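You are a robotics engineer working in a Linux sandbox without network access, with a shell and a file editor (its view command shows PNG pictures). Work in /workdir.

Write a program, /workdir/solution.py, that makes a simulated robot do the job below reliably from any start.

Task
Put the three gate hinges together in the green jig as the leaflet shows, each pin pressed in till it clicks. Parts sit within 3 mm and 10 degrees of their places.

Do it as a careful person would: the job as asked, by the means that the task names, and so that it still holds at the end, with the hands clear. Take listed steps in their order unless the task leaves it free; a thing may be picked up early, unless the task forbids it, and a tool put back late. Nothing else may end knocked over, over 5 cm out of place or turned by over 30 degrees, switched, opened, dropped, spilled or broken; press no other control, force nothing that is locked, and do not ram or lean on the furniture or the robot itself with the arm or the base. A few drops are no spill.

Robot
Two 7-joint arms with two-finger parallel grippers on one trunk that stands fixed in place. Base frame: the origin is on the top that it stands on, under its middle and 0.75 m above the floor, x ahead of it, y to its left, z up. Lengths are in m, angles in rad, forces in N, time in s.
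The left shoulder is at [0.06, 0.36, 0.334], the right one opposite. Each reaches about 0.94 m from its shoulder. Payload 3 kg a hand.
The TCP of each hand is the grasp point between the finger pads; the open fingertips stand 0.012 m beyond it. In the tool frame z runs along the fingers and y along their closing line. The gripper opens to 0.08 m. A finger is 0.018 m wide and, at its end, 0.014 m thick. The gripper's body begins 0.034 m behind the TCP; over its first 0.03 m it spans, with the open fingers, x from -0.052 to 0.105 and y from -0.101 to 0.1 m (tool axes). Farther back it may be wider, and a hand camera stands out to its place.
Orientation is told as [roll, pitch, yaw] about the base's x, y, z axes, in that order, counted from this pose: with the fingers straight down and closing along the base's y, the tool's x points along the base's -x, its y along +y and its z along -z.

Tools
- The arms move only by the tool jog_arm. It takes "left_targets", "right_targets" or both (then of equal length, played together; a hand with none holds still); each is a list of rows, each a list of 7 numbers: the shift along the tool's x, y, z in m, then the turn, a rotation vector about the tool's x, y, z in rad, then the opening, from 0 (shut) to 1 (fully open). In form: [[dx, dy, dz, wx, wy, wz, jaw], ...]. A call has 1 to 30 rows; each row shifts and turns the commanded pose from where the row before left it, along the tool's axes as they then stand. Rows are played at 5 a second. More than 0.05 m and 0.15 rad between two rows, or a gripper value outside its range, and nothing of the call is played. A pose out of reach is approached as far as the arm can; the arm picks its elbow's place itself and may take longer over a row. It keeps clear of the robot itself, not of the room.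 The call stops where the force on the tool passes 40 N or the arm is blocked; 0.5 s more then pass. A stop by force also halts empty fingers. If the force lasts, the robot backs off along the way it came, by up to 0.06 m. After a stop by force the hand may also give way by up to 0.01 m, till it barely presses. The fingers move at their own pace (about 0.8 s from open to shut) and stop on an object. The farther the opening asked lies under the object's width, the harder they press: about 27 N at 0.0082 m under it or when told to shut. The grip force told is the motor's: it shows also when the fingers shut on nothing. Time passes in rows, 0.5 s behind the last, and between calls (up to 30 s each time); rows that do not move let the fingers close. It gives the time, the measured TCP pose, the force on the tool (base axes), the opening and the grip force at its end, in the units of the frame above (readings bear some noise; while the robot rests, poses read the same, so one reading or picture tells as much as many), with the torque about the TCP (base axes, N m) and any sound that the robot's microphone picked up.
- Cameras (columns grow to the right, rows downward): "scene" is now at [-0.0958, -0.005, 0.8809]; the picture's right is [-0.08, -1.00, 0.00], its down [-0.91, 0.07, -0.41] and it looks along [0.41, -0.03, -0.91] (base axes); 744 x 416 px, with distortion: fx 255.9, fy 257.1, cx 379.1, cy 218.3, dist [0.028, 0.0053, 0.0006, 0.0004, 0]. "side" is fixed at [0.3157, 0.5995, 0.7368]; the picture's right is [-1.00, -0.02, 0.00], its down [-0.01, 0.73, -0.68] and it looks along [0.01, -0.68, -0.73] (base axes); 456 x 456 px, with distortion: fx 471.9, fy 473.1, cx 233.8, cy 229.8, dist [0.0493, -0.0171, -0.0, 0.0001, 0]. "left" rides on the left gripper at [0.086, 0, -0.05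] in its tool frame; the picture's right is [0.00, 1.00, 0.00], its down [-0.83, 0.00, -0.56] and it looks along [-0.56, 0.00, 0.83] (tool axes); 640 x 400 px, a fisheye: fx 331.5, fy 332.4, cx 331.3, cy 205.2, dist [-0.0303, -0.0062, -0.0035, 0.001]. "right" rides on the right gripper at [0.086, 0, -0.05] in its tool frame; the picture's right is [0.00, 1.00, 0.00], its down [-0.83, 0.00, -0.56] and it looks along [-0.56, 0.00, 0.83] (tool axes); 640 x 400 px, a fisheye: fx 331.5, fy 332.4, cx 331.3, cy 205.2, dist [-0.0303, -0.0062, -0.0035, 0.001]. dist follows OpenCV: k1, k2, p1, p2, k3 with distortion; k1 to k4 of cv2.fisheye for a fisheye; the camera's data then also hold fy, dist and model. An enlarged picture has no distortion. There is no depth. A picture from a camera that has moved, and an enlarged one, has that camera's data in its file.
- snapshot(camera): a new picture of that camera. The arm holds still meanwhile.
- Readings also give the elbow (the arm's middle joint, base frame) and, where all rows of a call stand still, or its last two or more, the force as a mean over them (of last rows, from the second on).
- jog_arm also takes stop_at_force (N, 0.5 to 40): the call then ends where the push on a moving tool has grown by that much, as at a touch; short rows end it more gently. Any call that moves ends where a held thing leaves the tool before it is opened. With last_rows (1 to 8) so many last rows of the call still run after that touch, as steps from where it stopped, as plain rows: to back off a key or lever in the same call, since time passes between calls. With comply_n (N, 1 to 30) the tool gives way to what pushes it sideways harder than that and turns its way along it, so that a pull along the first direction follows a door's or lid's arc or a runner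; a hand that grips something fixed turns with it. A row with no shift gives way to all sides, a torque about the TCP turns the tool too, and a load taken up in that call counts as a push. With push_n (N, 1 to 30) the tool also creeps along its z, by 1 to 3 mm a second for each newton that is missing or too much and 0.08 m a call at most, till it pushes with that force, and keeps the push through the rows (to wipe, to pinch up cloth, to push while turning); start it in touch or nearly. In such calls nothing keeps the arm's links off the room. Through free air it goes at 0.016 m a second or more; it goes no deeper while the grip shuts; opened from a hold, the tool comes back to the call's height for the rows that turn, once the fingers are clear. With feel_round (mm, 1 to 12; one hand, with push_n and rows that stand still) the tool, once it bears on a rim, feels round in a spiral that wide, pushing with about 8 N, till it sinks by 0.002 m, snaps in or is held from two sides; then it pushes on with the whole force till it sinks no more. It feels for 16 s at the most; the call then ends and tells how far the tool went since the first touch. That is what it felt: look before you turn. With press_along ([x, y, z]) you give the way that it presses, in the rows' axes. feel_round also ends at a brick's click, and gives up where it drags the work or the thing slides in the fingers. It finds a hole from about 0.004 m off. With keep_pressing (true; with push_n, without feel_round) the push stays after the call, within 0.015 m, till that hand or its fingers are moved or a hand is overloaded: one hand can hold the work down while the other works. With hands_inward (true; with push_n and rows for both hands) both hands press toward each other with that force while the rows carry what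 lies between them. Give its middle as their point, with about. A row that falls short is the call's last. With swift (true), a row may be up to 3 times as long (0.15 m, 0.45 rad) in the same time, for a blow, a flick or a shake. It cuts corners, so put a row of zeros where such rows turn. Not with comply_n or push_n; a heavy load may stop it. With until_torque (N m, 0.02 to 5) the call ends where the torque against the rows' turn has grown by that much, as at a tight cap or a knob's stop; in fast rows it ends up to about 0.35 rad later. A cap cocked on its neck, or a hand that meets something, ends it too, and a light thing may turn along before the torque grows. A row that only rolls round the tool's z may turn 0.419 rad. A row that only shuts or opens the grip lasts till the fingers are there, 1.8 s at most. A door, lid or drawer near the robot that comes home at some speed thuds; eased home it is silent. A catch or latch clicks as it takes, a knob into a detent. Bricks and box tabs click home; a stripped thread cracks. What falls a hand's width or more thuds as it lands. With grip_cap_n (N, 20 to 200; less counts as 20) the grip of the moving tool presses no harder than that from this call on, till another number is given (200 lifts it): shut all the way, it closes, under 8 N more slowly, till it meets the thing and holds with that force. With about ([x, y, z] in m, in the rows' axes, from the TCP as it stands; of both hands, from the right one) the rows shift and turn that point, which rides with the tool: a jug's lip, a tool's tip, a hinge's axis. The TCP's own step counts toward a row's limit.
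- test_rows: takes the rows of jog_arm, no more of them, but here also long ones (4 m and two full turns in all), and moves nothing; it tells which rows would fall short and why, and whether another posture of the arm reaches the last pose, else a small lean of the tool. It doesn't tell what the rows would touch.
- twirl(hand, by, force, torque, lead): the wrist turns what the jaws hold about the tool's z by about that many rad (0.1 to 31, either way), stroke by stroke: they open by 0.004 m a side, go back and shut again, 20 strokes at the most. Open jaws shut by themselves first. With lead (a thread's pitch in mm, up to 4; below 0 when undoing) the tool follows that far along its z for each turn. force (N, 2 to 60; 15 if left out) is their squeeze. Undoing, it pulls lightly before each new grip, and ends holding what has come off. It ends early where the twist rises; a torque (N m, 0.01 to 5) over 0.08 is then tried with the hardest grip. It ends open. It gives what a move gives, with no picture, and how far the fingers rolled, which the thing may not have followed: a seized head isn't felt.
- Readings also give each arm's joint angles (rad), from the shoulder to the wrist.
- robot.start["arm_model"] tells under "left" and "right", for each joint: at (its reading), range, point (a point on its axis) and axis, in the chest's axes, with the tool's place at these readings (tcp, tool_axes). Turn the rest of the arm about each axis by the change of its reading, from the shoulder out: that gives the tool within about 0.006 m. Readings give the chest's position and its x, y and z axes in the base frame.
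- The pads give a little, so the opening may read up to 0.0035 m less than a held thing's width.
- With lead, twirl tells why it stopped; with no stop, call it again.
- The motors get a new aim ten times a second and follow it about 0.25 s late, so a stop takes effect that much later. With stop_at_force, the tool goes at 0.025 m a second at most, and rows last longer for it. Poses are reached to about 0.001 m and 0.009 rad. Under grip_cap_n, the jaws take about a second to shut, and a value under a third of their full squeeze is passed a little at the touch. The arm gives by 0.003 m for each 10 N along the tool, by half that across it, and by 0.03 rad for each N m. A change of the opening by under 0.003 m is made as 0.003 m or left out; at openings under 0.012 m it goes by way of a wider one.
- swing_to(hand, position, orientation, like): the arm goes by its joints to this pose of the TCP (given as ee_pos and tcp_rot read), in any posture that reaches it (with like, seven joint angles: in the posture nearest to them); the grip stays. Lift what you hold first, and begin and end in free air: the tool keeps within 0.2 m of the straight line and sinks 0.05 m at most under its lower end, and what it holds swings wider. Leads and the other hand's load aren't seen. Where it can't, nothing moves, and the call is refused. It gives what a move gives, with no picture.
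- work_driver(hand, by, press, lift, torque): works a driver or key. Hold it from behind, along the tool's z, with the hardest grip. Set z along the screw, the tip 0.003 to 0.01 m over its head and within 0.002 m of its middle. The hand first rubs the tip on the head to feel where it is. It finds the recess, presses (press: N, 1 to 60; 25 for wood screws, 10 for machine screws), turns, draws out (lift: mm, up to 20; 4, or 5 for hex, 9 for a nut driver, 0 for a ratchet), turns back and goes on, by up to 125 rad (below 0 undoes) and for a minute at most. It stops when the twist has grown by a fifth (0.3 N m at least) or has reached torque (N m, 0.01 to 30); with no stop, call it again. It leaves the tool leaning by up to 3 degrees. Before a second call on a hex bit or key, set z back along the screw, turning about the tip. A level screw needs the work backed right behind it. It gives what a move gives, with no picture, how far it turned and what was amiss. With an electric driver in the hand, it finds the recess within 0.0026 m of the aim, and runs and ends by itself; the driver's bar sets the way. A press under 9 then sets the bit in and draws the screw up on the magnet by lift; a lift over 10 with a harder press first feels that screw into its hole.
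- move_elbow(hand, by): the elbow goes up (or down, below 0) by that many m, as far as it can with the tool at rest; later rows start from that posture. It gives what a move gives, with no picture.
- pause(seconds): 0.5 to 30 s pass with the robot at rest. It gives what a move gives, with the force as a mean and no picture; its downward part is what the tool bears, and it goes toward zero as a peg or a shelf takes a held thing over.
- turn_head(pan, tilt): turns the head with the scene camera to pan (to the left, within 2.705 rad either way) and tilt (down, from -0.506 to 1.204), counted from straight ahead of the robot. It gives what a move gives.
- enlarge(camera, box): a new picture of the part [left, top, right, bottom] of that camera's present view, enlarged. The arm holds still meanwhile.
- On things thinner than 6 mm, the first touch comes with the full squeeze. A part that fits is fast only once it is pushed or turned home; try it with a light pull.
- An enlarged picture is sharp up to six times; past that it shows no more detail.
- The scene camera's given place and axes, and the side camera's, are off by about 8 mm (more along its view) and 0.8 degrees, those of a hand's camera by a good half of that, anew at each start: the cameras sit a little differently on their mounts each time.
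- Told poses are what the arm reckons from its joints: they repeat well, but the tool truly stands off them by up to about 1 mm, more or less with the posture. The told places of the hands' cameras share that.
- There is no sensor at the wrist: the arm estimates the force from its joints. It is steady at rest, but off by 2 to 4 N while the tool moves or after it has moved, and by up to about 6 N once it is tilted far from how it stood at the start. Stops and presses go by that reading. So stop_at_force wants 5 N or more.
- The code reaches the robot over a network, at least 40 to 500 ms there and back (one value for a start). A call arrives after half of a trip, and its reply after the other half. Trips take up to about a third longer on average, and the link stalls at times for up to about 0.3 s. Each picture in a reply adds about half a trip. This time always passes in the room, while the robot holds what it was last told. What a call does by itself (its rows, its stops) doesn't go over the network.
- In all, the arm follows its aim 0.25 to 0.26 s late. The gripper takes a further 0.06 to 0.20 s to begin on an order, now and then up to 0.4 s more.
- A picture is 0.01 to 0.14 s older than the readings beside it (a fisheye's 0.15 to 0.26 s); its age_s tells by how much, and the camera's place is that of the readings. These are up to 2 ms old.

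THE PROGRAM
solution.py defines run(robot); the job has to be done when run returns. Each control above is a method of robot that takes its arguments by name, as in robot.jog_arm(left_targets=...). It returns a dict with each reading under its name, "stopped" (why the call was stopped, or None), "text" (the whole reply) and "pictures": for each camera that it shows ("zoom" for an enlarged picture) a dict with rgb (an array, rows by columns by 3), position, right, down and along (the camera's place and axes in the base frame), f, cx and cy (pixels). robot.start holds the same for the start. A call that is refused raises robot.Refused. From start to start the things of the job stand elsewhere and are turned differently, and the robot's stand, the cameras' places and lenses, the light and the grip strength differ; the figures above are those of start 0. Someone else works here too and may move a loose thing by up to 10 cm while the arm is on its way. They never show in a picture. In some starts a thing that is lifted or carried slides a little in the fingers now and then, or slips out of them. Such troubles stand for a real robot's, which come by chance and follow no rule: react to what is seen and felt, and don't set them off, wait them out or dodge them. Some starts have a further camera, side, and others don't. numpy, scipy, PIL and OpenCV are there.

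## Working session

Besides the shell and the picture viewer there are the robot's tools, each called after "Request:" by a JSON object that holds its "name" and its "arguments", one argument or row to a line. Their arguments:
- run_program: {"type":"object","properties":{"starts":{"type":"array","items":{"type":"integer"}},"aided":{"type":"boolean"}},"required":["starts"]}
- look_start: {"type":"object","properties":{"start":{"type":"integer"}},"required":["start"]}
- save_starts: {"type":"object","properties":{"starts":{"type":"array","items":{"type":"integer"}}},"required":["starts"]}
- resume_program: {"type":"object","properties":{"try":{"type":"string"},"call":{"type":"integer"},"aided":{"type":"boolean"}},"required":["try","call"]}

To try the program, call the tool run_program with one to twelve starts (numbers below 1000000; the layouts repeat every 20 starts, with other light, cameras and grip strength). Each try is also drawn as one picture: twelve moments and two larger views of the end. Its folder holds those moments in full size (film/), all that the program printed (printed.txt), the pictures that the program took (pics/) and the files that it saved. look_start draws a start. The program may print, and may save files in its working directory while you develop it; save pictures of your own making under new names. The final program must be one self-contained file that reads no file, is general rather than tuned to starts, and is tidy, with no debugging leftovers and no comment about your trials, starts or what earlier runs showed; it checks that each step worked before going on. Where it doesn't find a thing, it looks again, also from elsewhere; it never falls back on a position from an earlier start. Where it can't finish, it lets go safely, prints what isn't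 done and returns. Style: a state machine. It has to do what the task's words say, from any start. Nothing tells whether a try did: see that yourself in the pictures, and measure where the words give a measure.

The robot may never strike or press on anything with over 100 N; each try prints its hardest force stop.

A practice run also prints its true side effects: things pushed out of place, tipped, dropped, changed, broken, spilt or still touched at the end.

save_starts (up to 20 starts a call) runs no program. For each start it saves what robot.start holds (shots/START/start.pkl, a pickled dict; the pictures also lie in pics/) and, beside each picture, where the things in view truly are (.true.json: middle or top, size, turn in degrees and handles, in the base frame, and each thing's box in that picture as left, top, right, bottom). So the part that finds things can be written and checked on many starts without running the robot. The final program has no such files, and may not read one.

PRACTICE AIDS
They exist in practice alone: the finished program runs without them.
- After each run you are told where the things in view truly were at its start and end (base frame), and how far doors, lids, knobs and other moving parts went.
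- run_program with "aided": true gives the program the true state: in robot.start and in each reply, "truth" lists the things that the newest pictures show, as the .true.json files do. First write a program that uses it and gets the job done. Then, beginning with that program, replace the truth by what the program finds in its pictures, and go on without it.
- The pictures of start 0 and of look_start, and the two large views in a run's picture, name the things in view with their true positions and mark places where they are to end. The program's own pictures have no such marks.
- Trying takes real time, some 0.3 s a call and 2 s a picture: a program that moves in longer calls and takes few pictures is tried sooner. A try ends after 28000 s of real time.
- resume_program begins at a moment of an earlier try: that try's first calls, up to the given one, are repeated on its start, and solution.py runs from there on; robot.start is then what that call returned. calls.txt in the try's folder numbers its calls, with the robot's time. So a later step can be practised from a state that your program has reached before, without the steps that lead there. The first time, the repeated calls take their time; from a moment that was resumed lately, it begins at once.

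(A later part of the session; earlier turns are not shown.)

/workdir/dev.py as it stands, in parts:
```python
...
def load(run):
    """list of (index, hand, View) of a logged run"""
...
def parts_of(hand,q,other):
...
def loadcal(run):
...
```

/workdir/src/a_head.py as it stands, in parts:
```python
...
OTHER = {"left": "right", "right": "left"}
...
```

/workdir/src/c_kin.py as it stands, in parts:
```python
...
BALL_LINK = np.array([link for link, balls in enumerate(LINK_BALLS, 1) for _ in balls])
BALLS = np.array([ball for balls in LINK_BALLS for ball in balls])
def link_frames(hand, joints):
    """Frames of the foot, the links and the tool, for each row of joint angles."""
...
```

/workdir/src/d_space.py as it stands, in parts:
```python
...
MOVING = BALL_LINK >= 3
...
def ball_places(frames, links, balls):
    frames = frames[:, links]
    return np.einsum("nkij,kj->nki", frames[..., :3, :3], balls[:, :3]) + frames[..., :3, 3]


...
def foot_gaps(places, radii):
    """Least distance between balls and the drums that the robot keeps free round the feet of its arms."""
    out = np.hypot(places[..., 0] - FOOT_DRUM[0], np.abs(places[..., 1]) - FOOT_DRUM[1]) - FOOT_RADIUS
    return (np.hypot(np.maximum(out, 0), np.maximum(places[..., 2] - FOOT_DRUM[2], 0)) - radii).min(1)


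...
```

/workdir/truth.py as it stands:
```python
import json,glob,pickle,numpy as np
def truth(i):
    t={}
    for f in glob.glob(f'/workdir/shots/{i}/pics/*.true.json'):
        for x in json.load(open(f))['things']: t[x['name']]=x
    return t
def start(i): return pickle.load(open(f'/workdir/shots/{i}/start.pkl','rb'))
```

```bash
cd /workdir && cat job2.py devlib.py harness.py dev.py brief.sh scan.py build.sh t16.py
```

```text
KEEP_RGB=True; VERBOSE=True
def note(*a): print('#',*a)
def mm(d): return '[%s | %s]'%(' '.join('%.1f'%(v*1000) for v in d[:3]),' '.join('%.1f'%np.degrees(v) for v in d[3:]))
def tool_down(x, y, z, yaw, pitch=0.0):
    return pose((x, y, z), about_z(yaw) @ POINTING_DOWN @ turn((0, pitch, 0)))
LOOK_GAP = 0.022
class Job:
    def __init__(self, robot):
        self.rig, self.bench = Rig(robot), Bench()
        self.eyes, self.pilot = Eyes(self.rig), Pilot(self.rig, self.bench)
        self.truth={x['name']:x for x in robot.start['truth']}
    def learn(self):
        for n,k,r in self.rig.robot.log[-3:]:
            for x in r.get('truth',[]): self.truth[x['name']]=x
    def view_from(self, hand, tools):
        self.pilot.take_up(self.pilot.stances(hand, tools)); self.rig.call('pause',seconds=.5)
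        v=self.eyes.whole(hand); self.learn(); return v
    def scan(self,hands,place,distance,yaws):
        choices=[]
        for h in hands:
            tools=[]
            for yaw in yaws:
                for pitch in (.55,.3):
                    axes=tool_down(0,0,0,yaw,pitch); cam=axes@self.eyes.mount[h]
                    tools.append(shifted(axes,np.array(place)-distance*cam[:3,2]-cam[:3,3]))
            choices+=[c._replace(cost=c.cost+.5*abs(lean_of(c.tool@self.eyes.mount[h])-np.pi)) for c in self.pilot.stances(h,tools)]
        st=self.pilot.take_up(sorted(choices,key=lambda c:c.cost)); h=st.hand
        self.rig.set_opening(h,.08); self.eyes.whole(h); self.learn()
        for x in (20,220,420):
            for y in (0,200): self.rig.call('enlarge',camera=h,box=[x,y,x+200,y+200])
        note('scan',h,st.tool[:3,3],yaw_of(st.tool))
    def survey(self):
        rig,bench=self.rig,self.bench
        for h in HANDS:
            g=rig.tool(h); g[2,3]=.37; rig.jog(h,g,strides=.04)
        for h,y in (('left',.2),('right',-.22)):
            self.view_from(h,[tool_down(.36,y,.36,0)])
            self.view_from(h,[tool_down(.36,y,.36,0,.45)])
        bench.jig=true_jig(self.truth); bench.leaflet=true_leaflet(self.truth)
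        for h,ys in (('right',(-.28,-.42)),('left',(.14,.28))):
            self.pilot.travel(OTHER[h],REST_POSTURES[0]); self.calibrate(h)
            for y,d in zip(ys,(.36,.30)): self.scan([h],(.27,y,0),d,(0,.3,-.3))
        for p in bench.parts: p.frame=true_part(self.truth,p)
        bench.surveyed=True; bench.pin_block=true_block(self.truth)
    def calibrate(self,hand):
        bench,eyes=self.bench,self.eyes; groups=[]
        for along,yaw in ((-.045,.4),(.045,.4+2.1),(0,.4-2.1)):
            x,y,_=apply(bench.jig,(0,along,0))
            whole=self.view_from(hand,[tool_down(x,y,.14,yaw+a) for a in (-.35,0,.35)])
            f,q=locate([whole],bench.jig_shape,bench.jig,(.007,.007,.005,.008,.008,.03),grain=1.5*MM)
            views=[eyes.close(hand,apply(f,rectangle(-.035,.04,s-.02,s+.02,.02))) for s in SOCKETS[[0,2],1]]
            f,q2=locate(views,bench.jig_shape,f,(.001,.001,.002,.005,.005,.005)); note('cal',mm(difference(bench.jig,f)),q,q2)
            groups.append((views,f))
        told=eyes.told[hand]
        def gaps(p):
            return np.concatenate([difference(nudged(bench.jig,p[6:]),v[0].tool@told@nudged(np.eye(4),p[:6])@inverse(v[0].camera)@f)*(1,1,1,.1,.1,.1) for v,f in groups]+[p[8:11]*(10,1,1),p[3:6]*.01])/MM
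        r=least_squares(gaps,np.zeros(12)); note('mount',hand,mm(r.x[:6]),'jig',mm(r.x[6:]),'rest',np.abs(r.fun).max())
        eyes.mount[hand]=told@nudged(np.eye(4),r.x[:6]); bench.jig=nudged(bench.jig,r.x[6:])
    def choose(self,part,barred):
        best=(np.inf,); seat=self.bench.jig@part.seat
        for k,grip in enumerate(part.grips()):
            opening=grip.width+.014
            for hand in HANDS:
                if grip.cost+.6>best[0] or (hand,k) in barred: continue
                a=self.pilot.stances(hand,[part.frame@g for g in grip.tools],.05,[part],opening)
                if not a or grip.cost+a[0].cost+.3>best[0]: continue
                b=self.pilot.stances(hand,[seat@g for g in grip.tools],part.mouth+LOOK_GAP-part.seat[2,3],[part]+self.bench.stack(part.size),opening)
                if b and grip.cost+a[0].cost+b[0].cost<best[0]: best=(grip.cost+a[0].cost+b[0].cost,a,grip,k)
        if len(best)==1: raise Trouble('no grip')
        note('grip',best[1][0].hand,best[3],'cost %.2f slack %.0f'%(best[0],best[1][0].slack*1e3))
        return best[1:]
    def tr(self,part): return self.truth[SIZES[part.size]+' '+TNAME[part.kind]]
    def look_round(self,hand,place):
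        self.rig.call('snapshot',camera='scene'); self.learn()
        for yaws,dy in (((0,.4,.8),.05),((-.4,-.8,-1.2),-.05)): self.scan(HANDS,(max(place[0],.22),place[1]+dy,0),.3,yaws)
        old=self.bench.jig; new=true_jig(self.truth)
        if np.linalg.norm(difference(old,new)[:3])>.003:
            note('JIG MOVED',mm(difference(old,new))); self.bench.jig=new
            for p in self.bench.parts:
                if p.seated: p.frame=new@p.seat
        for p in self.bench.parts:
            f=true_part(self.truth,p)
            if p.frame is not None and np.linalg.norm(difference(p.frame,f)[:3])>.003:
                note('MOVED',p.name,mm(difference(p.frame,f)),self.tr(p)); p.frame=f
        self.bench.pin_block=None
    def see_stored(self,hand,part,spread):
        view=self.eyes.close(hand,part.corners(part.frame),.004+2*spread); screens=self.bench.screens(part.frame,[part])
        if part.kind=='pin':
            b=Shape(); b.slab((-.03,-.03,0),(.03,.03,PIN_BLOCK_TOP)); screens.append((b,standing(*part.frame[:2,3],0)))
        tilt=.004 if part.reach else .015
        f,q=locate([view],part.shape,part.frame,(spread,spread,.7*MM,tilt,tilt,spread*15*(part.reach>0)),screens)
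        note('stored',mm(difference(part.frame,f)),'q %.2f'%q); self.learn(); return f,q
    def see_held(self,hand,part,spread=1.0):
        tool=self.rig.tool(hand); frame=tool@self.held
        view=self.eyes.close(hand,part.corners(frame),.006); frame=view.tool@self.held
        f,q=locate([view],part.shape,frame,spread*np.array([1.5*MM,.4*MM,2.5*MM,.01,.04,.06*(part.reach>0)]),axes=view.tool[:3,:3])
        new=inverse(view.tool)@f; note('held',mm(difference(self.held,new)),'q %.2f'%q,'at',mm(difference(pose(axes=new[:3,:3]),new@pose((0,0,part.grip_level))))); self.held=new; return q
    def see_target(self,hand,part):
        bench=self.bench; stack=bench.stack(part.size); seat=bench.jig@part.seat
        mouth=seat@pose((0,0,part.mouth-part.seat[2,3])); r=.022
        pts=list(apply(mouth,rectangle(-r,r,-r,r,0)))+list(apply(bench.jig,rectangle(-.035,.04,SOCKETS[part.size,1]-r,SOCKETS[part.size,1]+r,.015)))
        view=self.eyes.close(hand,pts,.002); held=(part.shape,view.tool@self.held)
        jig,q=locate([view],bench.jig_shape,bench.jig@pose((*SOCKETS[part.size],0))@pose((*-SOCKETS[part.size],0)),(.0015,.0015,.7*MM,.003,.003,.005),[held]+bench.screens(seat,[part]))
        note('jig',mm(difference(seat,jig@part.seat)),'q %.2f'%q)
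        if not stack: return jig@part.seat
        base=stack[min(1,len(stack)-1)]
        screens=[held,(bench.jig_shape,jig)]+[(p.shape,jig@inverse(bench.jig)@p.frame) for p in stack if p is not base]
        f0=jig@base.seat
        f,q=locate([view],base.shape,f0,(.6*MM,.6*MM,(1.5 if base.kind=='pin' else .4)*MM,.01,.01,.02*(base.reach>0)),screens)
        note('base',base.name,mm(difference(f0,f)),'q %.2f'%q)
        top=apply(f,(0,0,base.height)); seat=jig@part.seat; seat[:2,3]=top[:2]
        return seat
    def check_held(self,hand,part,grip,where):
        q=self.see_held(hand,part)
        if q<.3: q=self.see_held(hand,part,4.0)
        if q<.25 or abs(self.rig.opening(hand)-grip.width)>.003:
            self.eyes.whole(hand); self.learn(); note('LOST',where,part.name,self.tr(part)); raise Trouble('lost')
    def do(self,part):
        rig,bench,pilot=self.rig,self.bench,self.pilot
        print('=====',part.name); barred=set()
        def upright(f): return standing(*apply(f,(0,0,part.grip_level))-part.grip_level*UP,yaw_of(f))
        for attempt in range(6):
            if self.tr(part)['tilt']>20: raise Trouble('fallen')
            choices,grip,k=self.choose(part,barred); hand=self.hand=choices[0].hand
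            rig.set_opening(hand,grip.width+.014)
            try: st=pilot.take_up(choices)
            except Trouble as e: barred.add((hand,k)); continue
            rig.call('pause',seconds=.5); hold=inverse(part.frame)@st.tool
            f,q=self.see_stored(hand,part,.002)
            if q>.3:
                part.frame=upright(f); goal=part.frame@hold
                rig.jog(hand,shifted(goal,.04*UP),goal,strides=.01,stop_at_force=8)
                f,q=self.see_stored(hand,part,.001); note('grip miss',mm(difference(rig.tool(hand),upright(f)@hold)))
                if q>.3: break
                rig.jog(hand,shifted(goal,.05*UP))
            self.eyes.whole(hand); self.learn(); note('NOT THERE',self.tr(part)); self.look_round(hand,part.frame[:3,3])
        else: raise Trouble('gave up')
        rig.set_opening(hand,0.0); self.held=inverse(rig.tool(hand))@f; part.frame=None
        rig.jog(hand,shifted(rig.tool(hand),.05*UP),strides=.01)
        self.check_held(hand,part,grip,'lift')
        pilot.load[hand]=part.balls(self.held); lift=part.mouth+LOOK_GAP-part.seat[2,3]
        spins=[0] if part.reach else np.arange(18)*np.pi/9
        for attempt in range(3):
            seat=bench.jig@part.seat
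            st=pilot.take_up(pilot.stances(hand,[seat@standing(0,0,0,s)@inverse(self.held) for s in spins],lift,bench.stack(part.size),grip.width+.01))
            rig.call('pause',seconds=.5); spin=inverse(seat)@st.tool@self.held
            self.check_held(hand,part,grip,'carry'); self.learn()
            if np.linalg.norm(difference(bench.jig,true_jig(self.truth))[:3])<.003: break
            self.look_round(hand,seat[:3,3])
        seat=self.see_target(hand,part); goal=seat@spin@inverse(self.held); depth=part.mouth-part.seat[2,3]
        rig.jog(hand,shifted(goal,(depth+.015)*UP),shifted(goal,(depth+.006)*UP),strides=.01)
        note('above miss',mm(difference(shifted(goal,(depth+.006)*UP),rig.tool(hand))))
        end={'washer':.003}.get(part.kind,-.001)
        land={'washer':.003,'pin':.005}.get(part.kind,0.0)
        for force in (10,14,18):
            now=difference(goal,rig.tool(hand))[2]
            way=[(z,st_) for z,st_ in ((depth+.002,.004),(depth-.004,.002),(land+.003,.005),(end,.0015)) if z<now-.001]
            r=rig.jog(hand,*[shifted(goal,z*UP) for z,_ in way],strides=[x for _,x in way],stop_at_force=force)
            note('in miss',force,mm(difference(goal,rig.tool(hand))))
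            if difference(goal,rig.tool(hand))[2]<(depth-.003 if part.kind=='washer' else land+.0025): break
        if part.kind=='pin':
            down=(-UP@rig.tool(hand)[:3,:3]).tolist()
            for force in (16,22,28):
                if 'snap' in r['text']: break
                r=rig.play(hand,np.zeros((8,6)),push_n=force,press_along=down); note('pressed',force,mm(difference(goal,rig.tool(hand))))
        self.eyes.close(hand,part.corners(seat)); self.learn()
        rig.set_opening(hand,grip.width+.01); pilot.load[hand]=np.zeros((0,4))
        rig.jog(hand,shifted(goal,lift*UP))
        view=self.eyes.close(hand,part.corners(seat),.01); self.learn()
        f,q=locate([view],part.shape,seat,(MM,MM,3*MM,.015,.015,.04*(part.reach>0)),[(bench.jig_shape,bench.jig)]+bench.screens(seat,[part]))
        note('SEATED',mm(difference(seat,f)),'q %.2f'%q,self.tr(part))
        part.frame=bench.jig@part.seat; part.seated=True
def run(robot):
    job=Job(robot); job.survey(); failed=set()
    for p in job.bench.parts:
        for attempt in range(2):
            if p.size in failed: break
            try: job.do(p); break
            except Trouble as e:
                note('TROUBLE',p.name,e); h=job.hand; job.pilot.load[h]=np.zeros((0,4))
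                job.rig.set_opening(h,.04); job.rig.call('pause',seconds=1.); job.rig.call('snapshot',camera='scene'); job.learn()
                p.frame=true_part(job.truth,p); job.look_round(h,p.frame[:3,3]); note('NOW',job.tr(p))
                if job.tr(p)['tilt']>20 or attempt: failed.add(p.size)
    for h in HANDS: job.pilot.travel(h,REST_POSTURES[0])
SIZES_=('small','medium','large')
def truth_boxes(t,skip=()):
    out=[]
    for n,x in t.items():
        if n in skip: continue
        f=standing(*x['centre'],np.radians(x['yaw'])); h=np.array(x['size'])/2
        if n=='hinge leaflet':
            g=f@pose((0,-h[1],-h[2]),turn((-np.radians(30),0,0)))
            out.append(block(g,(-.21,0,0),(.21,.05,.308)))
        elif n=='hinge pin board':
            out.append(block(f,-h,(h[0],h[1],-h[2]+.011))); out.append(block(f,(-.09,.018,-h[2]),(.09,.062,h[2])))
        else: out.append(block(f,-h,h))
    return out
def axis_of(t,n):
    x=t[n]; f=standing(*x['centre'][:2],x['foot_top_z'][0],np.radians(x['yaw']))
    if 'leaf' in n:
        s=-1 if 'lower' in n else 1
        f=f@standing(0,s*(x['size'][1]-x['size'][0])/2,0,-s*np.pi/2)
    return f
def down(p,yaw,lean=(0,0,0)): return pose(p,turn(lean)@about_z(yaw)@POINTING_DOWN)
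TNAME={'pin':'hinge pin','washer':'nylon washer','lower leaf':'lower leaf','upper leaf':'upper leaf'}
def true_part(t,p): return axis_of(t,SIZES[p.size]+' '+TNAME[p.kind])
def true_jig(t): return axis_of(t,'hinge jig')@standing(0,0,0,np.pi/2)
def true_leaflet(t):
    x=t['hinge leaflet']; return standing(*x['centre'][:2],0,np.radians(x['yaw']))@standing(0,-x['size'][1]/2,0,np.pi/2)
def true_block(t):
    P=np.array([t[s+' hinge pin']['centre'][:2] for s in SIZES]); u=np.linalg.svd(P-P.mean(0))[2][0]; return standing(*P.mean(0),0,np.arctan2(u[1],u[0]))


import pickle as _pickle, time as _time
np.set_printoptions(precision=4, suppress=True, linewidth=200)
class _Spy:
    def __init__(s, robot):
        s._r = robot; s.start = robot.start; s.Refused = robot.Refused; s.log = [('start', {}, robot.start)]; s.n = 0
    def __getattr__(s, name):
        f = getattr(s._r, name)
        def g(**k):
            t = _time.time(); s.n += 1
            try: r = f(**k)
            except s.Refused as e:
                print('  [%d] %s REFUSED %s' % (s.n, name, e), {a: np.round(b, 3).tolist() for a, b in k.items() if a in ('like', 'position')}); s.log.append((name, k, {'refused': str(e), 'pictures': {}})); raise
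            rr = dict(r); rr['pictures'] = {c: {a: (b if a != 'rgb' else cv2.imencode('.png', b)[1]) for a, b in p.items() if a != 'rgb' or KEEP_RGB} for c, p in r.get('pictures', {}).items()}
            s.log.append((name, k, rr))
            if 'left_ee_pos' in r:
                h = s.h = k.get('hand') or ('left' if 'left_targets' in k else 'right' if 'right_targets' in k else s.__dict__.get('h', 'right'))
                opts = {a: b for a, b in k.items() if 'targets' not in a and a not in ('hand', 'position', 'orientation', 'like', 'press_along')}
                extra = [l.split('; the commanded pose')[0] for l in r['text'].split('\n') if not l.startswith(('left_', 'right_', 'chest', 'head', 'time_s', 'stops so far')) and 'joints allow' not in l]
                dq = ' dq %.2f' % np.abs(np.array(k['like']) - r[h + '_joint angles']).max() if 'like' in k else ''
                if VERBOSE or extra or r['stopped']:
                    print('  [%d] %.0fs %s %s %s p%s r%s F%s w%s%s %s' % (s.n, r['time_s'], name, h[0], opts or '', r[h + '_ee_pos'], r[h + '_tcp_rot'], r[h + '_force'], r[h + '_gripper_width'], dq, ' | '.join(extra)))
            return r
        return g
_run = run
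def run(robot):
    spy = _Spy(robot); t = _time.time()
    try: _run(spy)
    finally:
        _pickle.dump(spy.log, open('log.pkl', 'wb')); print('real time %.0f s' % (_time.time() - t)); print(' ' * 2500)
import glob,pickle,time
for f in sorted(glob.glob('/workdir/src/[a-i]_*.py')): exec(compile(open(f).read(),f,'exec'))
exec(open('/workdir/devlib.py').read())
from truth import truth,start
np.set_printoptions(precision=3,suppress=True,linewidth=200)
def load(run):
    """list of (index, hand, View) of a logged run"""
    L=pickle.load(open(f'/workdir/runs/{run}/log.pkl','rb'))
    class R: start=L[0][2]
    rig=Rig(R); told={h:inverse(rig.tool(h))@camera_pose(R.start['pictures'][h]) for h in HANDS}; out=[]
    for i,(n,k,r) in enumerate(L[1:],1):
        if 'left_ee_pos' in r: rig.reading=r
        if k.get('camera') in HANDS:
            h=k['camera']; p=dict(list(r['pictures'].values())[0]); p['rgb']=p['rgb'] if p['rgb'].ndim==3 else cv2.imdecode(p['rgb'],1); v=View(p,told[h],told[h],rig.opening(h)); v.hand=h; v.i=i; out.append(v)
    return out,told,L
def draw(view,items,screens=(),up=1):
    im=np.clip(view.image,0,255).astype(np.uint8).copy()
    if up!=1: im=cv2.resize(im,None,fx=up,fy=up,interpolation=cv2.INTER_CUBIC)
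    for shape,frame in items:
        t=Trace(view,shape,frame,screens); loc=inverse(view.camera)@frame
        gap,clear=t.offsets(loc,.2*MM); ok=clear*np.exp(-.5*(gap/max(.6,.15*MM*t.scale))**2)
        for p,o in zip(t.pixels(loc),ok): cv2.circle(im,tuple(int(v*16) for v in (p+.5)*up-.5),20,(0,255,255) if o>.4 else (255,0,0),-1,cv2.LINE_AA,4)
    return im
def sheet(ims,cols,size=480,out='/workdir/pics/z.png'):
    rows=(len(ims)+cols-1)//cols; W=np.zeros((rows*size,cols*size,3),np.uint8)
    for j,im in enumerate(ims):
        k=size/max(im.shape[:2]); im=cv2.resize(im,None,fx=k,fy=k,interpolation=cv2.INTER_AREA)[:size,:size]
        W[j//cols*size:j//cols*size+im.shape[0],j%cols*size:j%cols*size+im.shape[1]]=im
    cv2.imwrite(out,W[...,::-1])
def parts_of(hand,q,other):
    fr=link_frames(hand,q); P=ball_places(fr,BALL_LINK,BALLS); r=BALLS[:,3]; a,b=SELF_PAIRS
    d=np.linalg.norm(P[:,a]-P[:,b],axis=2)-r[a]-r[b]; k=np.unravel_index(d.argmin(),d.shape)
    out='self %.0f (%d-%d @%d)'%(d.min()*1e3,BALL_LINK[a[k[1]]],BALL_LINK[b[k[1]]],k[0])
    O=ball_places(link_frames(OTHER[hand],other),BALL_LINK,BALLS)[0]; d=np.linalg.norm(P[:,:,None]-O,axis=3)-r[:,None]-r; k=np.unravel_index(d.argmin(),d.shape)
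    out+=' arms %.0f (%d-%d @%d)'%(d.min()*1e3,BALL_LINK[k[1]],BALL_LINK[k[2]],k[0])
    for j,bx in enumerate(FIXTURES):
        g=np.array([box_gaps(P[:,BALL_LINK==l],r[BALL_LINK==l],[bx]) for l in range(9)]); k=np.unravel_index(g.argmin(),g.shape); out+=' fix%d %.0f (%d @%d)'%(j,g.min()*1e3,k[0],k[1])
    out+=' joint %.2f'%joint_room(np.atleast_2d(q)).min()+' low %.0f'%(1e3*(P[:,MOVING,2]-r[MOVING]).min())
    return out
import re
def loadcal(run):
    V,told,L=load(run); txt=open(f'/workdir/runs/{run}/printed.txt').read(); M={}
    for h in HANDS:
        m=re.search(r'# mount %s \[([^\]]*)\]'%h,txt); d=np.array([float(x) for x in m.group(1).replace('|',' ').split()])
        M[h]=told[h]@nudged(np.eye(4),np.r_[d[:3]*MM,np.radians(d[3:])])
    for v in V: v.told=v.mount; v.mount=M[v.hand]
    t={}
    for n,k,r in L[:60]:
        for x in r.get('truth',[]): t.setdefault(x['name'],x)
    return V,t,L
#!/bin/bash
for d in "$@"; do echo; echo "== $d"; grep -E "=====|REFUSED|TROUBLE|LOST|MOVED|NOT THERE|NOW|pressed|40 N|SEATED|# grip [lr]|in miss|refused|free way|Error|Traceback" $d/printed.txt | sed -e 's/{.name.*yaw/{yaw/' -e 's/ | [-0-9. ]*\]/]/' | cut -c1-170 | awk '{printf "%s%s", (/=====/?"\n":" ; "), $0}' | cut -c1-900; done
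import pickle,sys,numpy as np
for run in sys.argv[1:]:
    L=pickle.load(open(f'{run}/log.pkl','rb')); last={}; t=0; print('==',run, list(L[0][2]['pictures']))
    for i,(n,k,r) in enumerate(L):
        t=r.get('time_s',t)
        if r.get('stopped') and 'left the tool' in r['stopped']: print('  SLIP',i,t,n)
        for x in r.get('truth',[]):
            c=np.array(x['centre']); nm=x['name']
            if nm in last:
                d=c-last[nm][0]
                if (np.linalg.norm(d[:2])>.004 and abs(d[2])<.003 and x['foot_top_z'][0]<.03) : print('  ',i,'%.0fs'%t,nm,last[nm],'->',c,x['yaw'],x['tilt'])
            last[nm]=(c,x['yaw'],i)
#!/bin/bash
cd /workdir; cat "$@" > solution.py
from dev import *
import sys
for run in sys.argv[2:]:
    V,t,L=loadcal(run); V=[v for v in V if v.fisheye is not None and v.i<60]
    use=[V[int(c)] for c in sys.argv[1].split(',')]
    t0=time.time(); plans=[Plan(v,1.0*MM) for v in use]; t1=time.time(); out=[]
    for p in Bench().parts:
        r=sweep(plans,p.core,[standing(0,0,p.store_level)],np.array([WORK_AREA[0],(true_leaflet(t)[0,3]-.02,.54)]),12); f=true_part(t,p)
        d=[np.linalg.norm((g-f)[:2,3]) for m,g in r]; k=int(np.argmin(d))
        allp=[true_part(t,q) for q in Bench().parts if q.kind==p.kind]
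        wrong=[m for m,g in r if min(np.linalg.norm((g-a)[:2,3]) for a in allp)>.02]
        out.append('%s%d:%s %.0f/%.0f'%(p.kind[0],p.size,k if d[k]<.003 else 'X',100*r[k][0],100*wrong[0]))
    print(run,'%.1f %.1fs'%(t1-t0,time.time()-t1),' '.join(out),flush=True)
cv2.imwrite('pics/z.png',np.concatenate([np.concatenate([(p.image*p.shown[...,None])[100:700,100:-100] for p in plans[i:i+2]],1) for i in (0,2)],0)[...,::-1])
```

```bash
cd /workdir && ./brief.sh runs/017_start39 runs/017_start34 runs/017_start35; python3 scan.py runs/017*
```

```text
== runs/017_start39

===== small lower leaf ; # grip right 0 cost 0.37 slack 18 ; # in miss 10 [-0.7 0.1 -0.3] ; # SEATED [-0.2 -0.4 -0.1] q 0.61 {yaw': -89.0, 'tilt': 0, 'foot_top_z': [0.012, 0.054]}
===== medium lower leaf ; # grip right 7 cost 1.98 slack 4 ; # LOST lift medium lower leaf {yaw': -88.0, 'tilt': 0, 'foot_top_z': [0.011, 0.06]} ; # TROUBLE medium lower leaf lost ; # NOW {yaw': -88.0, 'tilt': 0, 'foot_top_z': [0.011, 0.06]}
===== medium lower leaf ; # grip right 7 cost 1.93 slack 4 ; # LOST lift medium lower leaf {yaw': -88.0, 'tilt': 0, 'foot_top_z': [0.011, 0.06]} ; # TROUBLE medium lower leaf lost ; # NOW {yaw': -88.0, 'tilt': 0, 'foot_top_z': [0.011, 0.06]}
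===== large lower leaf ; # grip right 1 cost 1.15 slack 28 ;   [186] swing_to REFUSED it found no way there; nothing moved {'position': [0.232, -0.161, 0.099], 'like': [1.899, 0.353, -1.259, 2.692, -2.322, -0.476, 0.143]} ;   [188] swing_to REFUSED it found no way there; nothing moved {'position': [0.232, -0.161, 0.099], 'like': [1.899, 0.353, -1.259, 2.692, -2.322, -0.476, 0.143]} ; # in miss 10 [-0.1 0.4 -0.6] ; # SEATED [0.0 -0.2 -0.2] q 0.63 {yaw': -90.0, 'tilt': 0, 'foot_top_z': [0.012, 0.068]}
===== small pin ; # grip left 0 cost 0.75 slack 16 ; # in miss 10 [-0.1 -1.1 6.3] ; # pressed 16 [0.2 -1.3 2.0] ; # pressed 22 [0.4 -1.5 0.0] ; # SEATED [0.4 -0.3 0.4] q 0.87 {yaw': 19.0, 'tilt': 0, 'foot_top_z': [0.032, 0.084]}
===== large pin ; # grip left 0 cost 0.20 slack 16 ; # in miss 10 [-0.0 -0.6 6.0] ; # pressed 16 [-0.0 -1.1 4.6] ; # pressed 22 [-0.0 -1.5 -0.5] ; # SEATED [-0.4 -0.1 -0.3] q 0.80 {yaw': 1.0, 'tilt': 0, 'foot_top_z': [0.046, 0.098]}
===== small washer ; # grip left 6 cost 2.38 slack 6 ; # in miss 10 [0.6 -0.9 7.4] ; # SEATED [0.1 -0.1 -0.4] q 0.54 {yaw': -180.0, 'tilt': 0, 'foot_top_z': [0.054, 0.059]}
===== large washer ; # grip left 6 cost 1.63 slack 12 ; # in miss 10 [0.3 -0.2 4.2] ; # SEATED [-0.0 0.2 -0.0] q 0.52 {yaw': -120.0, 'tilt': 0, 'foot_top_z': [0.068, 0.073]}
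===== small upper leaf ; # grip right 4 cost 0.79 slack 22 ; # in miss 10 [-0.1 -0.4 -0.5] ; # SEATED [-0.3 -0.1 -1.4] q 0.64 {yaw': -90.0, 'tilt': 0, 'foot_top_z': [0.059, 0.115]}
===== large upper leaf ; # grip left 0 cost 0.72 slack 21 ; # in miss 10 [0.4 0.6 0.0] ; # SEATED [0.0 0.0 -0.8] q 0.61 {yaw': -90.0, 'tilt': 1, 'foot_top_z': [0.072, 0.147]}

== runs/017_start34

===== small lower leaf ; # grip right 0 cost 0.51 slack 19 ; # in miss 10 [0.0 -0.1 -0.3] ; # SEATED [-0.3 -0.0 -0.3] q 0.67 {yaw': 140.0, 'tilt': 0, 'foot_top_z': [0.012, 0.054]}
===== medium lower leaf ; # grip right 0 cost 0.56 slack 19 ; # in miss 10 [0.0 0.0 -0.1] ; # SEATED [-0.2 -0.2 0.1] q 0.75 {yaw': 139.0, 'tilt': 0, 'foot_top_z': [0.012, 0.061]}
===== large lower leaf ; # grip right 0 cost 0.22 slack 17 ; # in miss 10 [0.2 -0.1 -0.1] ; # SEATED [-0.0 -0.0 -1.0] q 0.55 {yaw': 140.0, 'tilt': 0, 'foot_top_z': [0.012, 0.068]}
===== small pin ; # grip left 0 cost 0.65 slack 19 ; # in miss 10 [0.4 -0.3 5.3] ; # pressed 16 [1.1 -1.1 -0.2] ; # SEATED [0.3 -0.3 0.2] q 0.78 {yaw': -9.0, 'tilt': 1, 'foot_top_z': [0.032, 0.084]}
===== medium pin ; # grip left 0 cost 0.30 slack 15 ; # in miss 10 [0.3 -0.6 5.9] ; # pressed 16 [0.3 -0.8 5.0] ; # pressed 22 [0.9 -1.1 -0.0] ; # SEATED [0.0 -0.2 0.3] q 0.80 {yaw': 8.0, 'tilt': 0, 'foot_top_z': [0.039, 0.091]}
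===== large pin ; # grip left 1 cost 0.66 slack 42 ; # in miss 10 [0.1 0.3 6.1] ; # pressed 16 [0.4 -0.0 4.4] ; # pressed 22 [0.7 -0.4 -0.4] ; # SEATED [-0.2 0.0 -0.0] q 0.80 {yaw': 170.0, 'tilt': 0, 'foot_top_z': [0.046, 0.098]}
===== small washer ; # grip left 3 cost 2.00 slack 5 ;   [218] swing_to REFUSED it found no way there; nothing moved {'position': [0.199, -0.337, 0.08], 'like': [0.671, 1.301, 1.091, 1.239, -0.855, 1.309, -1.894]} ;   [220] swing_to REFUSED it found no way there; nothing moved {'position': [0.199, -0.337, 0.08], 'like': [0.671, 1.301, 1.091, 1.239, -0.855, 1.309, -1.894]} ;   [222] swing_to REFUSED it found no way there; nothing moved {'position': [0.199, -0.337, 0.08], 'like': [0.671, 1.301, 1.091, 1.239, -0.855, 1.309, -1.894]} ;   [224] swing_to REFUSED it found no way there; nothing moved {'position': [0.199, -0.337, 0.08], 'like': [0.671, 1.301, 1.091, 1.239, -0.855, 1.309, -1.894]} ; # swing_to was refused: it found no way there; nothing moved ;   [226] swing_to REFUSED it found no way there; nothing moved {'position': [0.199, -0.335, 0.08], 'like': [0.74, 0.951, 0.704, 1.608, -0.4
===== medium washer ; # grip left 0 cost 0.23 slack 23 ; # in miss 10 [0.3 -0.8 28.3] ; # in miss 14 [-0.6 0.5 2.5] ; # SEATED [0.0 0.3 0.2] q 0.50 {yaw': -90.0, 'tilt': 0, 'foot_top_z': [0.061, 0.066]}
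===== large washer ; # grip left 0 cost 0.87 slack 11 ; # in miss 10 [0.4 -0.9 3.3] ; # SEATED [0.2 -0.1 -0.1] q 0.48 {yaw': -90.0, 'tilt': 0, 'foot_top_z': [0.068, 0.073]}
===== small upper leaf ; # grip left 3 cost 0.34 slack 22 ; # in miss 10 [-0.7 -0.0 -0.2] ; # SEATED [0.0 0.4 -0.4] q 0.53 {yaw': 140.0, 'tilt': 2, 'foot_top_z': [0.057, 0.116]}
===== medium upper leaf ; # grip left 3 cost 0.34 slack 15 ; # in miss 10 [-0.6 -0.3 -0.3] ; # SEATED [-0.3 0.4 -0.7] q 0.51 {yaw': 140.0, 'tilt': 2, 'foot_top_z': [0.064, 0.131]}
===== large upper leaf ; # grip left 0 cost 0.27 slack 58 ; # in miss 10 [0.2 0.3 -0.6] ; # SEATED [0.2 -0.2 -1.3] q 0.45 {yaw': 140.0, 'tilt': 1, 'foot_top_z': [0.072, 0.147]}

== runs/017_start35

===== small lower leaf ; # grip right 0 cost 1.26 slack 19 ; # in miss 10 [0.2 -0.3 -0.1] ; # SEATED [-0.2 0.3 -0.4] q 0.67 {yaw': 28.0, 'tilt': 0, 'foot_top_z': [0.012, 0.054]}
===== medium lower leaf ; # grip right 30 cost 2.40 slack 15 ; # in miss 10 [0.1 0.3 0.7] ; # SEATED [-0.2 0.0 -0.1] q 0.63 {yaw': 28.0, 'tilt': 0, 'foot_top_z': [0.012, 0.061]}
===== large lower leaf ; # grip right 7 cost 0.86 slack 18 ; # in miss 10 [0.2 -0.2 0.2] ; # SEATED [0.2 0.2 -0.2] q 0.63 {yaw': 28.0, 'tilt': 0, 'foot_top_z': [0.012, 0.068]}
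===== small pin ; # grip left 0 cost 0.66 slack 18 ; # in miss 10 [-0.1 -0.5 4.7] ; # pressed 16 [-0.1 -1.0 -0.4] ; # SEATED [-0.0 -0.2 -0.2] q 0.82 {yaw': -17.0, 'tilt': 0, 'foot_top_z': [0.032, 0.084]}
===== medium pin ; # grip left 0 cost 0.25 slack 15 ; # in miss 10 [0.2 -0.2 5.5] ; # pressed 16 [0.6 -0.2 4.4] ; # pressed 22 [0.7 -0.8 -0.3] ; # SEATED [0.1 -0.3 -0.2] q 0.82 {yaw': -3.0, 'tilt': 0, 'foot_top_z': [0.039, 0.091]}
===== large pin ; # grip left 0 cost 0.17 slack 42 ; # in miss 10 [0.3 -0.1 6.1] ; # pressed 16 [0.4 -1.0 4.7] ; # pressed 22 [0.9 -1.2 -0.3] ; # SEATED [0.4 -0.5 0.1] q 0.81 {yaw': 3.0, 'tilt': 1, 'foot_top_z': [0.046, 0.098]}
===== small washer ; # grip left 3 cost 1.40 slack 11 ; # in miss 10 [-0.3 -0.4 27.5] ; # in miss 14 [-0.2 0.3 2.9] ; # SEATED [-0.1 0.0 0.6] q 0.57 {yaw': 178.0, 'tilt': 0, 'foot_top_z': [0.054, 0.059]}
===== medium washer ; # grip left 0 cost 0.21 slack 21 ; # in miss 10 [-0.1 0.1 2.6] ; # SEATED [-0.1 0.1 -0.2] q 0.53 {yaw': -108.0, 'tilt': 0, 'foot_top_z': [0.061, 0.066]}
===== large washer ; # grip left 1 cost 0.56 slack 15 ; # in miss 10 [0.4 0.3 3.0] ; # SEATED [0.1 -0.2 -0.5] q 0.53 {yaw': -81.0, 'tilt': 0, 'foot_top_z': [0.068, 0.073]}
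===== small upper leaf ; # grip left 3 cost 0.86 slack 22 ;   [288] swing_to REFUSED it found no way there; nothing moved {'position': [0.394, 0.425, 0.143], 'like': [-2.267, 1.247, 1.567, 2.895, -1.549, 1.006, 0.539]} ;   [290] swing_to REFUSED it found no way there; nothing moved {'position': [0.394, 0.425, 0.143], 'like': [-2.267, 1.247, 1.567, 2.895, -1.549, 1.006, 0.539]} ;   [292] swing_to REFUSED it found no way there; nothing moved {'position': [0.394, 0.425, 0.143], 'like': [-2.267, 1.247, 1.567, 2.895, -1.549, 1.006, 0.539]} ;   [293] swing_to REFUSED it found no way there; nothing moved {'position': [0.398, 0.229, 0.143], 'like': [-1.666, 1.06, 1.485, 2.828, -1.288, 0.677, 0.344]} ; # swing_to was refused: it found no way there; nothing moved ;   [298] swing_to REFUSED it found no way there; nothing moved {'position': [0.356, 0.32, 0.098], 'like': [1.318, -1.15, -1.63, 2.901, 
===== medium upper leaf ; # grip right 4 cost 0.83 slack 15 ; # in miss 10 [-0.0 -0.1 0.0] ; # SEATED [0.7 -0.3 -0.4] q 0.58 {yaw': 29.0, 'tilt': 0, 'foot_top_z': [0.066, 0.131]}
===== large upper leaf ; # grip left 0 cost 0.57 slack 25 ; # in miss 10 [-0.1 0.2 -0.2] ; # SEATED [0.2 0.1 -1.5] q 0.57 {yaw': 28.0, 'tilt': 2, 'foot_top_z': [0.071, 0.147]}
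== runs/017_start25 ['scene', 'right', 'left', 'side']
== runs/017_start27 ['scene', 'right', 'left', 'side']
== runs/017_start29 ['scene', 'right', 'left', 'side']
== runs/017_start31 ['scene', 'right', 'left', 'side']
== runs/017_start32 ['scene', 'right', 'left', 'side']
== runs/017_start33 ['scene', 'right', 'left', 'side']
== runs/017_start34 ['scene', 'right', 'left', 'side']
== runs/017_start35 ['scene', 'right', 'left', 'side']
== runs/017_start36 ['scene', 'right', 'left', 'side']
== runs/017_start37 ['scene', 'right', 'left', 'side']
== runs/017_start38 ['scene', 'right', 'left', 'side']
== runs/017_start39 ['scene', 'right', 'left', 'side']
```

```bash
cd /workdir && awk '/===== medium lower leaf/{c++} c==1' runs/017_start39/printed.txt | cut -c1-260 | head -50
```

```text
===== medium lower leaf
# grip right 7 cost 1.98 slack 4
  [104] 146s jog_arm r  p[0.2311, 0.0096, 0.0832] r[-0.003, 0.003, -3.14] F[-2.0, 1.0, -0.2] w0.0378 
  [105] 149s swing_to l  p[0.4906, 0.3832, 0.5064] r[-0.246, 0.028, -0.056] F[0.7, -0.9, -0.7] w0.08 dq 0.01 
  [106] 151s swing_to r  p[0.2239, 0.0722, 0.1299] r[-0.054, 0.04, -3.051] F[-3.0, 0.7, 0.5] w0.0378 dq 0.04 
  [107] 153s swing_to r  p[0.1612, 0.2524, 0.1018] r[0.0, -0.173, 2.915] F[-0.9, -1.7, 0.3] w0.0378 dq 0.03 
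  [108] 155s pause r {'seconds': 0.5} p[0.1613, 0.2521, 0.1018] r[-0.002, -0.173, 2.916] F[-0.5, -1.2, 1.2] w0.0378 
# stored [-0.3 1.1 0.2 | -0.1 0.0 -0.6] q 0.60
  [110] 157s jog_arm r {'stop_at_force': 8} p[0.1613, 0.2521, 0.0985] r[-0.002, -0.173, 2.916] F[-1.4, -1.2, 1.2] w0.0378 right hand out of reach, approached as far as the arm can: row 1 (row 1: the arm would meet the robot's body; short by 0.006 m and 0.0 rad
# stored [0.2 0.0 -0.2 | -0.0 0.0 -0.1] q 0.60
# grip miss [0.1 1.2 -46.5 | -0.1 0.1 -0.8]
  [112] 159s jog_arm r  p[0.1613, 0.2521, 0.0985] r[-0.002, -0.173, 2.908] F[-1.5, -1.1, 2.3] w0.0 
  [113] 161s jog_arm r  p[0.1617, 0.2522, 0.1487] r[-0.002, -0.173, 2.906] F[-2.1, -2.4, 1.5] w0.0 
# held [0.7 0.0 1.0 | -0.0 -0.6 -0.5] q 0.19 at [9.0 -1.0 46.7 | 0.0 0.0 0.0]
# held [0.0 0.2 -0.2 | -0.5 0.3 0.5] q 0.20 at [8.8 -1.3 46.6 | 0.0 0.0 0.0]
# LOST lift medium lower leaf {'name': 'medium lower leaf', 'centre': [0.186, 0.253, 0.036], 'size': [0.024, 0.073, 0.049], 'yaw': -88.0, 'tilt': 0, 'foot_top_z': [0.011, 0.06]}
# TROUBLE medium lower leaf lost
  [117] 165s jog_arm r  p[0.1617, 0.2522, 0.1484] r[-0.002, -0.173, 2.908] F[-2.4, -2.6, 1.6] w0.0402 
  [118] 167s pause r {'seconds': 1.0} p[0.1617, 0.2522, 0.1484] r[-0.002, -0.173, 2.908] F[-2.3, -2.6, 1.6] w0.0402 
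  [121] 171s swing_to r  p[0.3256, 0.225, 0.1159] r[0.131, 0.133, 1.831] F[-3.0, -0.1, 0.5] w0.0402 dq 0.01 
  [122] 174s swing_to r  p[0.2556, 0.3048, 0.2059] r[0.003, 0.55, 0.002] F[-1.3, -1.5, 2.0] w0.0402 dq 0.02 
  [123] 176s jog_arm r  p[0.2556, 0.3048, 0.2058] r[0.003, 0.552, 0.004] F[-1.2, -1.4, 1.9] w0.08 
# scan right [0.2554 0.305  0.2063] 3.141592653589793
  [131] 183s swing_to r  p[0.254, 0.1908, 0.2064] r[-0.002, 0.546, -0.401] F[-0.9, -0.9, 2.4] w0.08 dq 0.01 
  [132] 184s jog_arm r  p[0.254, 0.191, 0.2064] r[-0.002, 0.546, -0.401] F[-0.9, -0.9, 2.3] w0.08 
# scan right [0.2537 0.191  0.2063] 2.741592653589793
# NOW {'name': 'medium lower leaf', 'centre': [0.186, 0.253, 0.036], 'size': [0.024, 0.073, 0.049], 'yaw': -88.0, 'tilt': 0, 'foot_top_z': [0.011, 0.06]}
```

```bash
cd /workdir && cat > t17.py <<'E'
from dev import *
import sys
# all jog refusals "meet the robot" in all logs, with modelled clearances
for f in sorted(glob.glob('runs/*/log.pkl')):
    try: L=pickle.load(open(f,'rb'))
    except Exception as e: continue
    for i,(n,k,r) in enumerate(L):
        if n=='jog_arm' and 'text' in r and ('would meet' in r['text'] or 'out of reach' in r['text']):
            h='left' if 'left_targets' in k else 'right'
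            q=np.array(r[h+'_joint angles']); o=np.array(r[OTHER[h]+'_joint angles'])
            fr=link_frames(h,q); P=ball_places(fr,BALL_LINK,BALLS)
            print(f[5:-8],i,h,q,r[h+'_ee_pos'],r[h+'_tcp_rot'],'w',r[h+'_gripper_width'],parts_of(h,q,o),'feet %.0f'%(1e3*foot_gaps(P[:,MOVING],BALLS[MOVING,3])[0]),[l for l in r['text'].split('\n') if 'reach' in l][0][60:140])
E
python3 t17.py
```

```text
Traceback (most recent call last):
  File "/workdir/t17.py", line 12, in <module>
    print(f[5:-8],i,h,q,r[h+'_ee_pos'],r[h+'_tcp_rot'],'w',r[h+'_gripper_width'],parts_of(h,q,o),'feet %.0f'%(1e3*foot_gaps(P[:,MOVING],BALLS[MOVING,3])[0]),[l for l in r['text'].split('\n') if 'reach' in l][0][60:140])
                                                                                 ~~~~~~~~^^^^^^^
  File "/workdir/dev.py", line 37, in parts_of
    g=np.array([box_gaps(P[:,BALL_LINK==l],r[BALL_LINK==l],[bx]) for l in range(9)]); k=np.unravel_index(g.argmin(),g.shape); out+=' fix%d %.0f (%d @%d)'%(j,g.min()*1e3,k[0],k[1])
                ~~~~~~~~^^^^^^^^^^^^^^^^^^^^^^^^^^^^^^^^^^^^^^^^
  File "/workdir/src/d_space.py", line 46, in box_gaps
    least = np.minimum(least, gaps.min(1))
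                              ~~~~~~~~^^^
ValueError: zero-size array to reduction operation minimum which has no identity
```

```bash
cd /workdir && sed -i 's/for l in range(9)\]); k=np.unravel_index(g.argmin(),g.shape); out+=/for l in range(1,9)]); k=np.unravel_index(g.argmin(),g.shape); k=(k[0]+1,k[1]); out+=/' dev.py && python3 t17.py
```

```text
005_start0 8 right [ 0.728 -0.897 -1.098  3.033 -1.031  0.948 -1.264] [0.3317, -0.3782, 0.165] [-0.003, 0.002, 1.876] w 0.04 self 9 (1-5 @0) arms 482 (2-1 @0) fix0 288 (1 @0) fix1 277 (1 @0) fix2 225 (2 @0) fix3 421 (3 @0) joint 0.00 low 197 feet 127 ow 4 (row 4: the arm would meet the robot's body; short by 0.021 m and 0.122 rad
005_start0 9 right [ 0.726 -0.895 -1.096  3.033 -1.03   0.946 -1.265] [0.3317, -0.3784, 0.1651] [-0.003, 0.004, 1.874] w 0.04 self 9 (1-5 @0) arms 481 (2-1 @0) fix0 288 (1 @0) fix1 277 (1 @0) fix2 225 (2 @0) fix3 420 (3 @0) joint 0.00 low 197 feet 127 ow 1 (row 1: the arm would meet the robot's body; short by 0.023 m and 0.122 rad
005_start0 10 right [ 0.726 -0.895 -1.096  3.033 -1.03   0.946 -1.265] [0.3317, -0.3784, 0.1651] [-0.003, 0.004, 1.874] w 0.04 self 9 (1-5 @0) arms 481 (2-1 @0) fix0 288 (1 @0) fix1 277 (1 @0) fix2 225 (2 @0) fix3 420 (3 @0) joint 0.00 low 197 feet 127 ow 1 (row 1: the arm would meet the robot's body; short by 0.025 m and 0.14 rad)
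005_start0 13 right [ 0.726 -0.895 -1.096  3.033 -1.03   0.946 -1.265] [0.3317, -0.3784, 0.1651] [-0.003, 0.002, 1.874] w 0.04 self 9 (1-5 @0) arms 481 (2-1 @0) fix0 288 (1 @0) fix1 277 (1 @0) fix2 225 (2 @0) fix3 420 (3 @0) joint 0.00 low 197 feet 127 ow 1 (row 1: the arm would meet the robot's body; short by 0.02 m and 0.14 rad)
005_start0 21 right [ 0.726 -0.895 -1.096  3.033 -1.03   0.946 -1.265] [0.3317, -0.3784, 0.1651] [-0.003, 0.002, 1.874] w 0.04 self 9 (1-5 @0) arms 481 (2-1 @0) fix0 288 (1 @0) fix1 277 (1 @0) fix2 225 (2 @0) fix3 420 (3 @0) joint 0.00 low 197 feet 127 ow 1 (row 1: the arm would meet the robot's body; short by 0.014 m and 0.14 rad)
005_start0 24 right [ 0.726 -0.895 -1.096  3.033 -1.03   0.946 -1.265] [0.3317, -0.3784, 0.1651] [-0.003, 0.002, 1.874] w 0.04 self 9 (1-5 @0) arms 481 (2-1 @0) fix0 288 (1 @0) fix1 277 (1 @0) fix2 225 (2 @0) fix3 420 (3 @0) joint 0.00 low 197 feet 127 ow 1 (row 1: the arm would meet the robot's body; short by 0.01 m and 0.14 rad)
016_start6 260 left [ 0.895  1.204  0.744  1.072 -0.38   1.166 -1.763] [0.192, -0.3778, 0.0776] [-0.002, -0.362, 3.07] w 0.0405 self 157 (5-8 @0) arms 21 (7-1 @0) fix0 270 (3 @0) fix1 277 (1 @0) fix2 142 (4 @0) fix3 383 (4 @0) joint 0.52 low 77 feet 27 w 1 (row 1: the arm would meet the robot's body; short by 0.01 m and 0.0 rad)
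017_start39 110 right [ 1.059  0.574  0.33   1.953 -0.005  0.639 -1.573] [0.1613, 0.2521, 0.0985] [-0.002, -0.173, 2.916] w 0.0378 self 184 (5-8 @0) arms 45 (5-1 @0) fix0 149 (8 @0) fix1 162 (8 @0) fix2 110 (5 @0) fix3 226 (3 @0) joint 1.08 low 117 feet 38 ow 1 (row 1: the arm would meet the robot's body; short by 0.006 m and 0.0 rad)
017_start39 144 right [ 0.997  0.59   0.393  1.946 -0.066  0.646 -1.527] [0.1621, 0.2527, 0.0984] [0.002, -0.175, 2.908] w 0.0378 self 183 (5-8 @0) arms 49 (5-1 @0) fix0 150 (8 @0) fix1 163 (8 @0) fix2 114 (5 @0) fix3 231 (3 @0) joint 1.09 low 117 feet 39 ow 1 (row 1: the arm would meet the robot's body; short by 0.006 m and 0.0 rad)
```

```bash
cd /workdir && cat > t18.py <<'E'
from dev import *
import sys
V,t,L=loadcal(sys.argv[1])
W=[v for v in V if v.fisheye is not None and v.i<95]
print([(v.i,v.hand) for v in W])
ims=[v.image.astype(np.uint8) for v in W[:4]]+[L[0][2]['pictures']['scene']['rgb']]
im=np.concatenate([np.concatenate(ims[:2],1),np.concatenate(ims[2:4],1)],0)
s=np.zeros((416,1280,3),np.uint8); s[:,:744]=ims[4]
cv2.imwrite('pics/z.png',np.concatenate([im,s],0)[...,::-1])
E
python3 t18.py 017_start39
```

```text
[(5, 'left'), (8, 'left'), (11, 'right'), (14, 'right'), (18, 'right'), (23, 'right'), (28, 'right'), (33, 'right'), (42, 'right'), (53, 'left'), (58, 'left'), (63, 'left'), (68, 'left'), (77, 'left')]
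```

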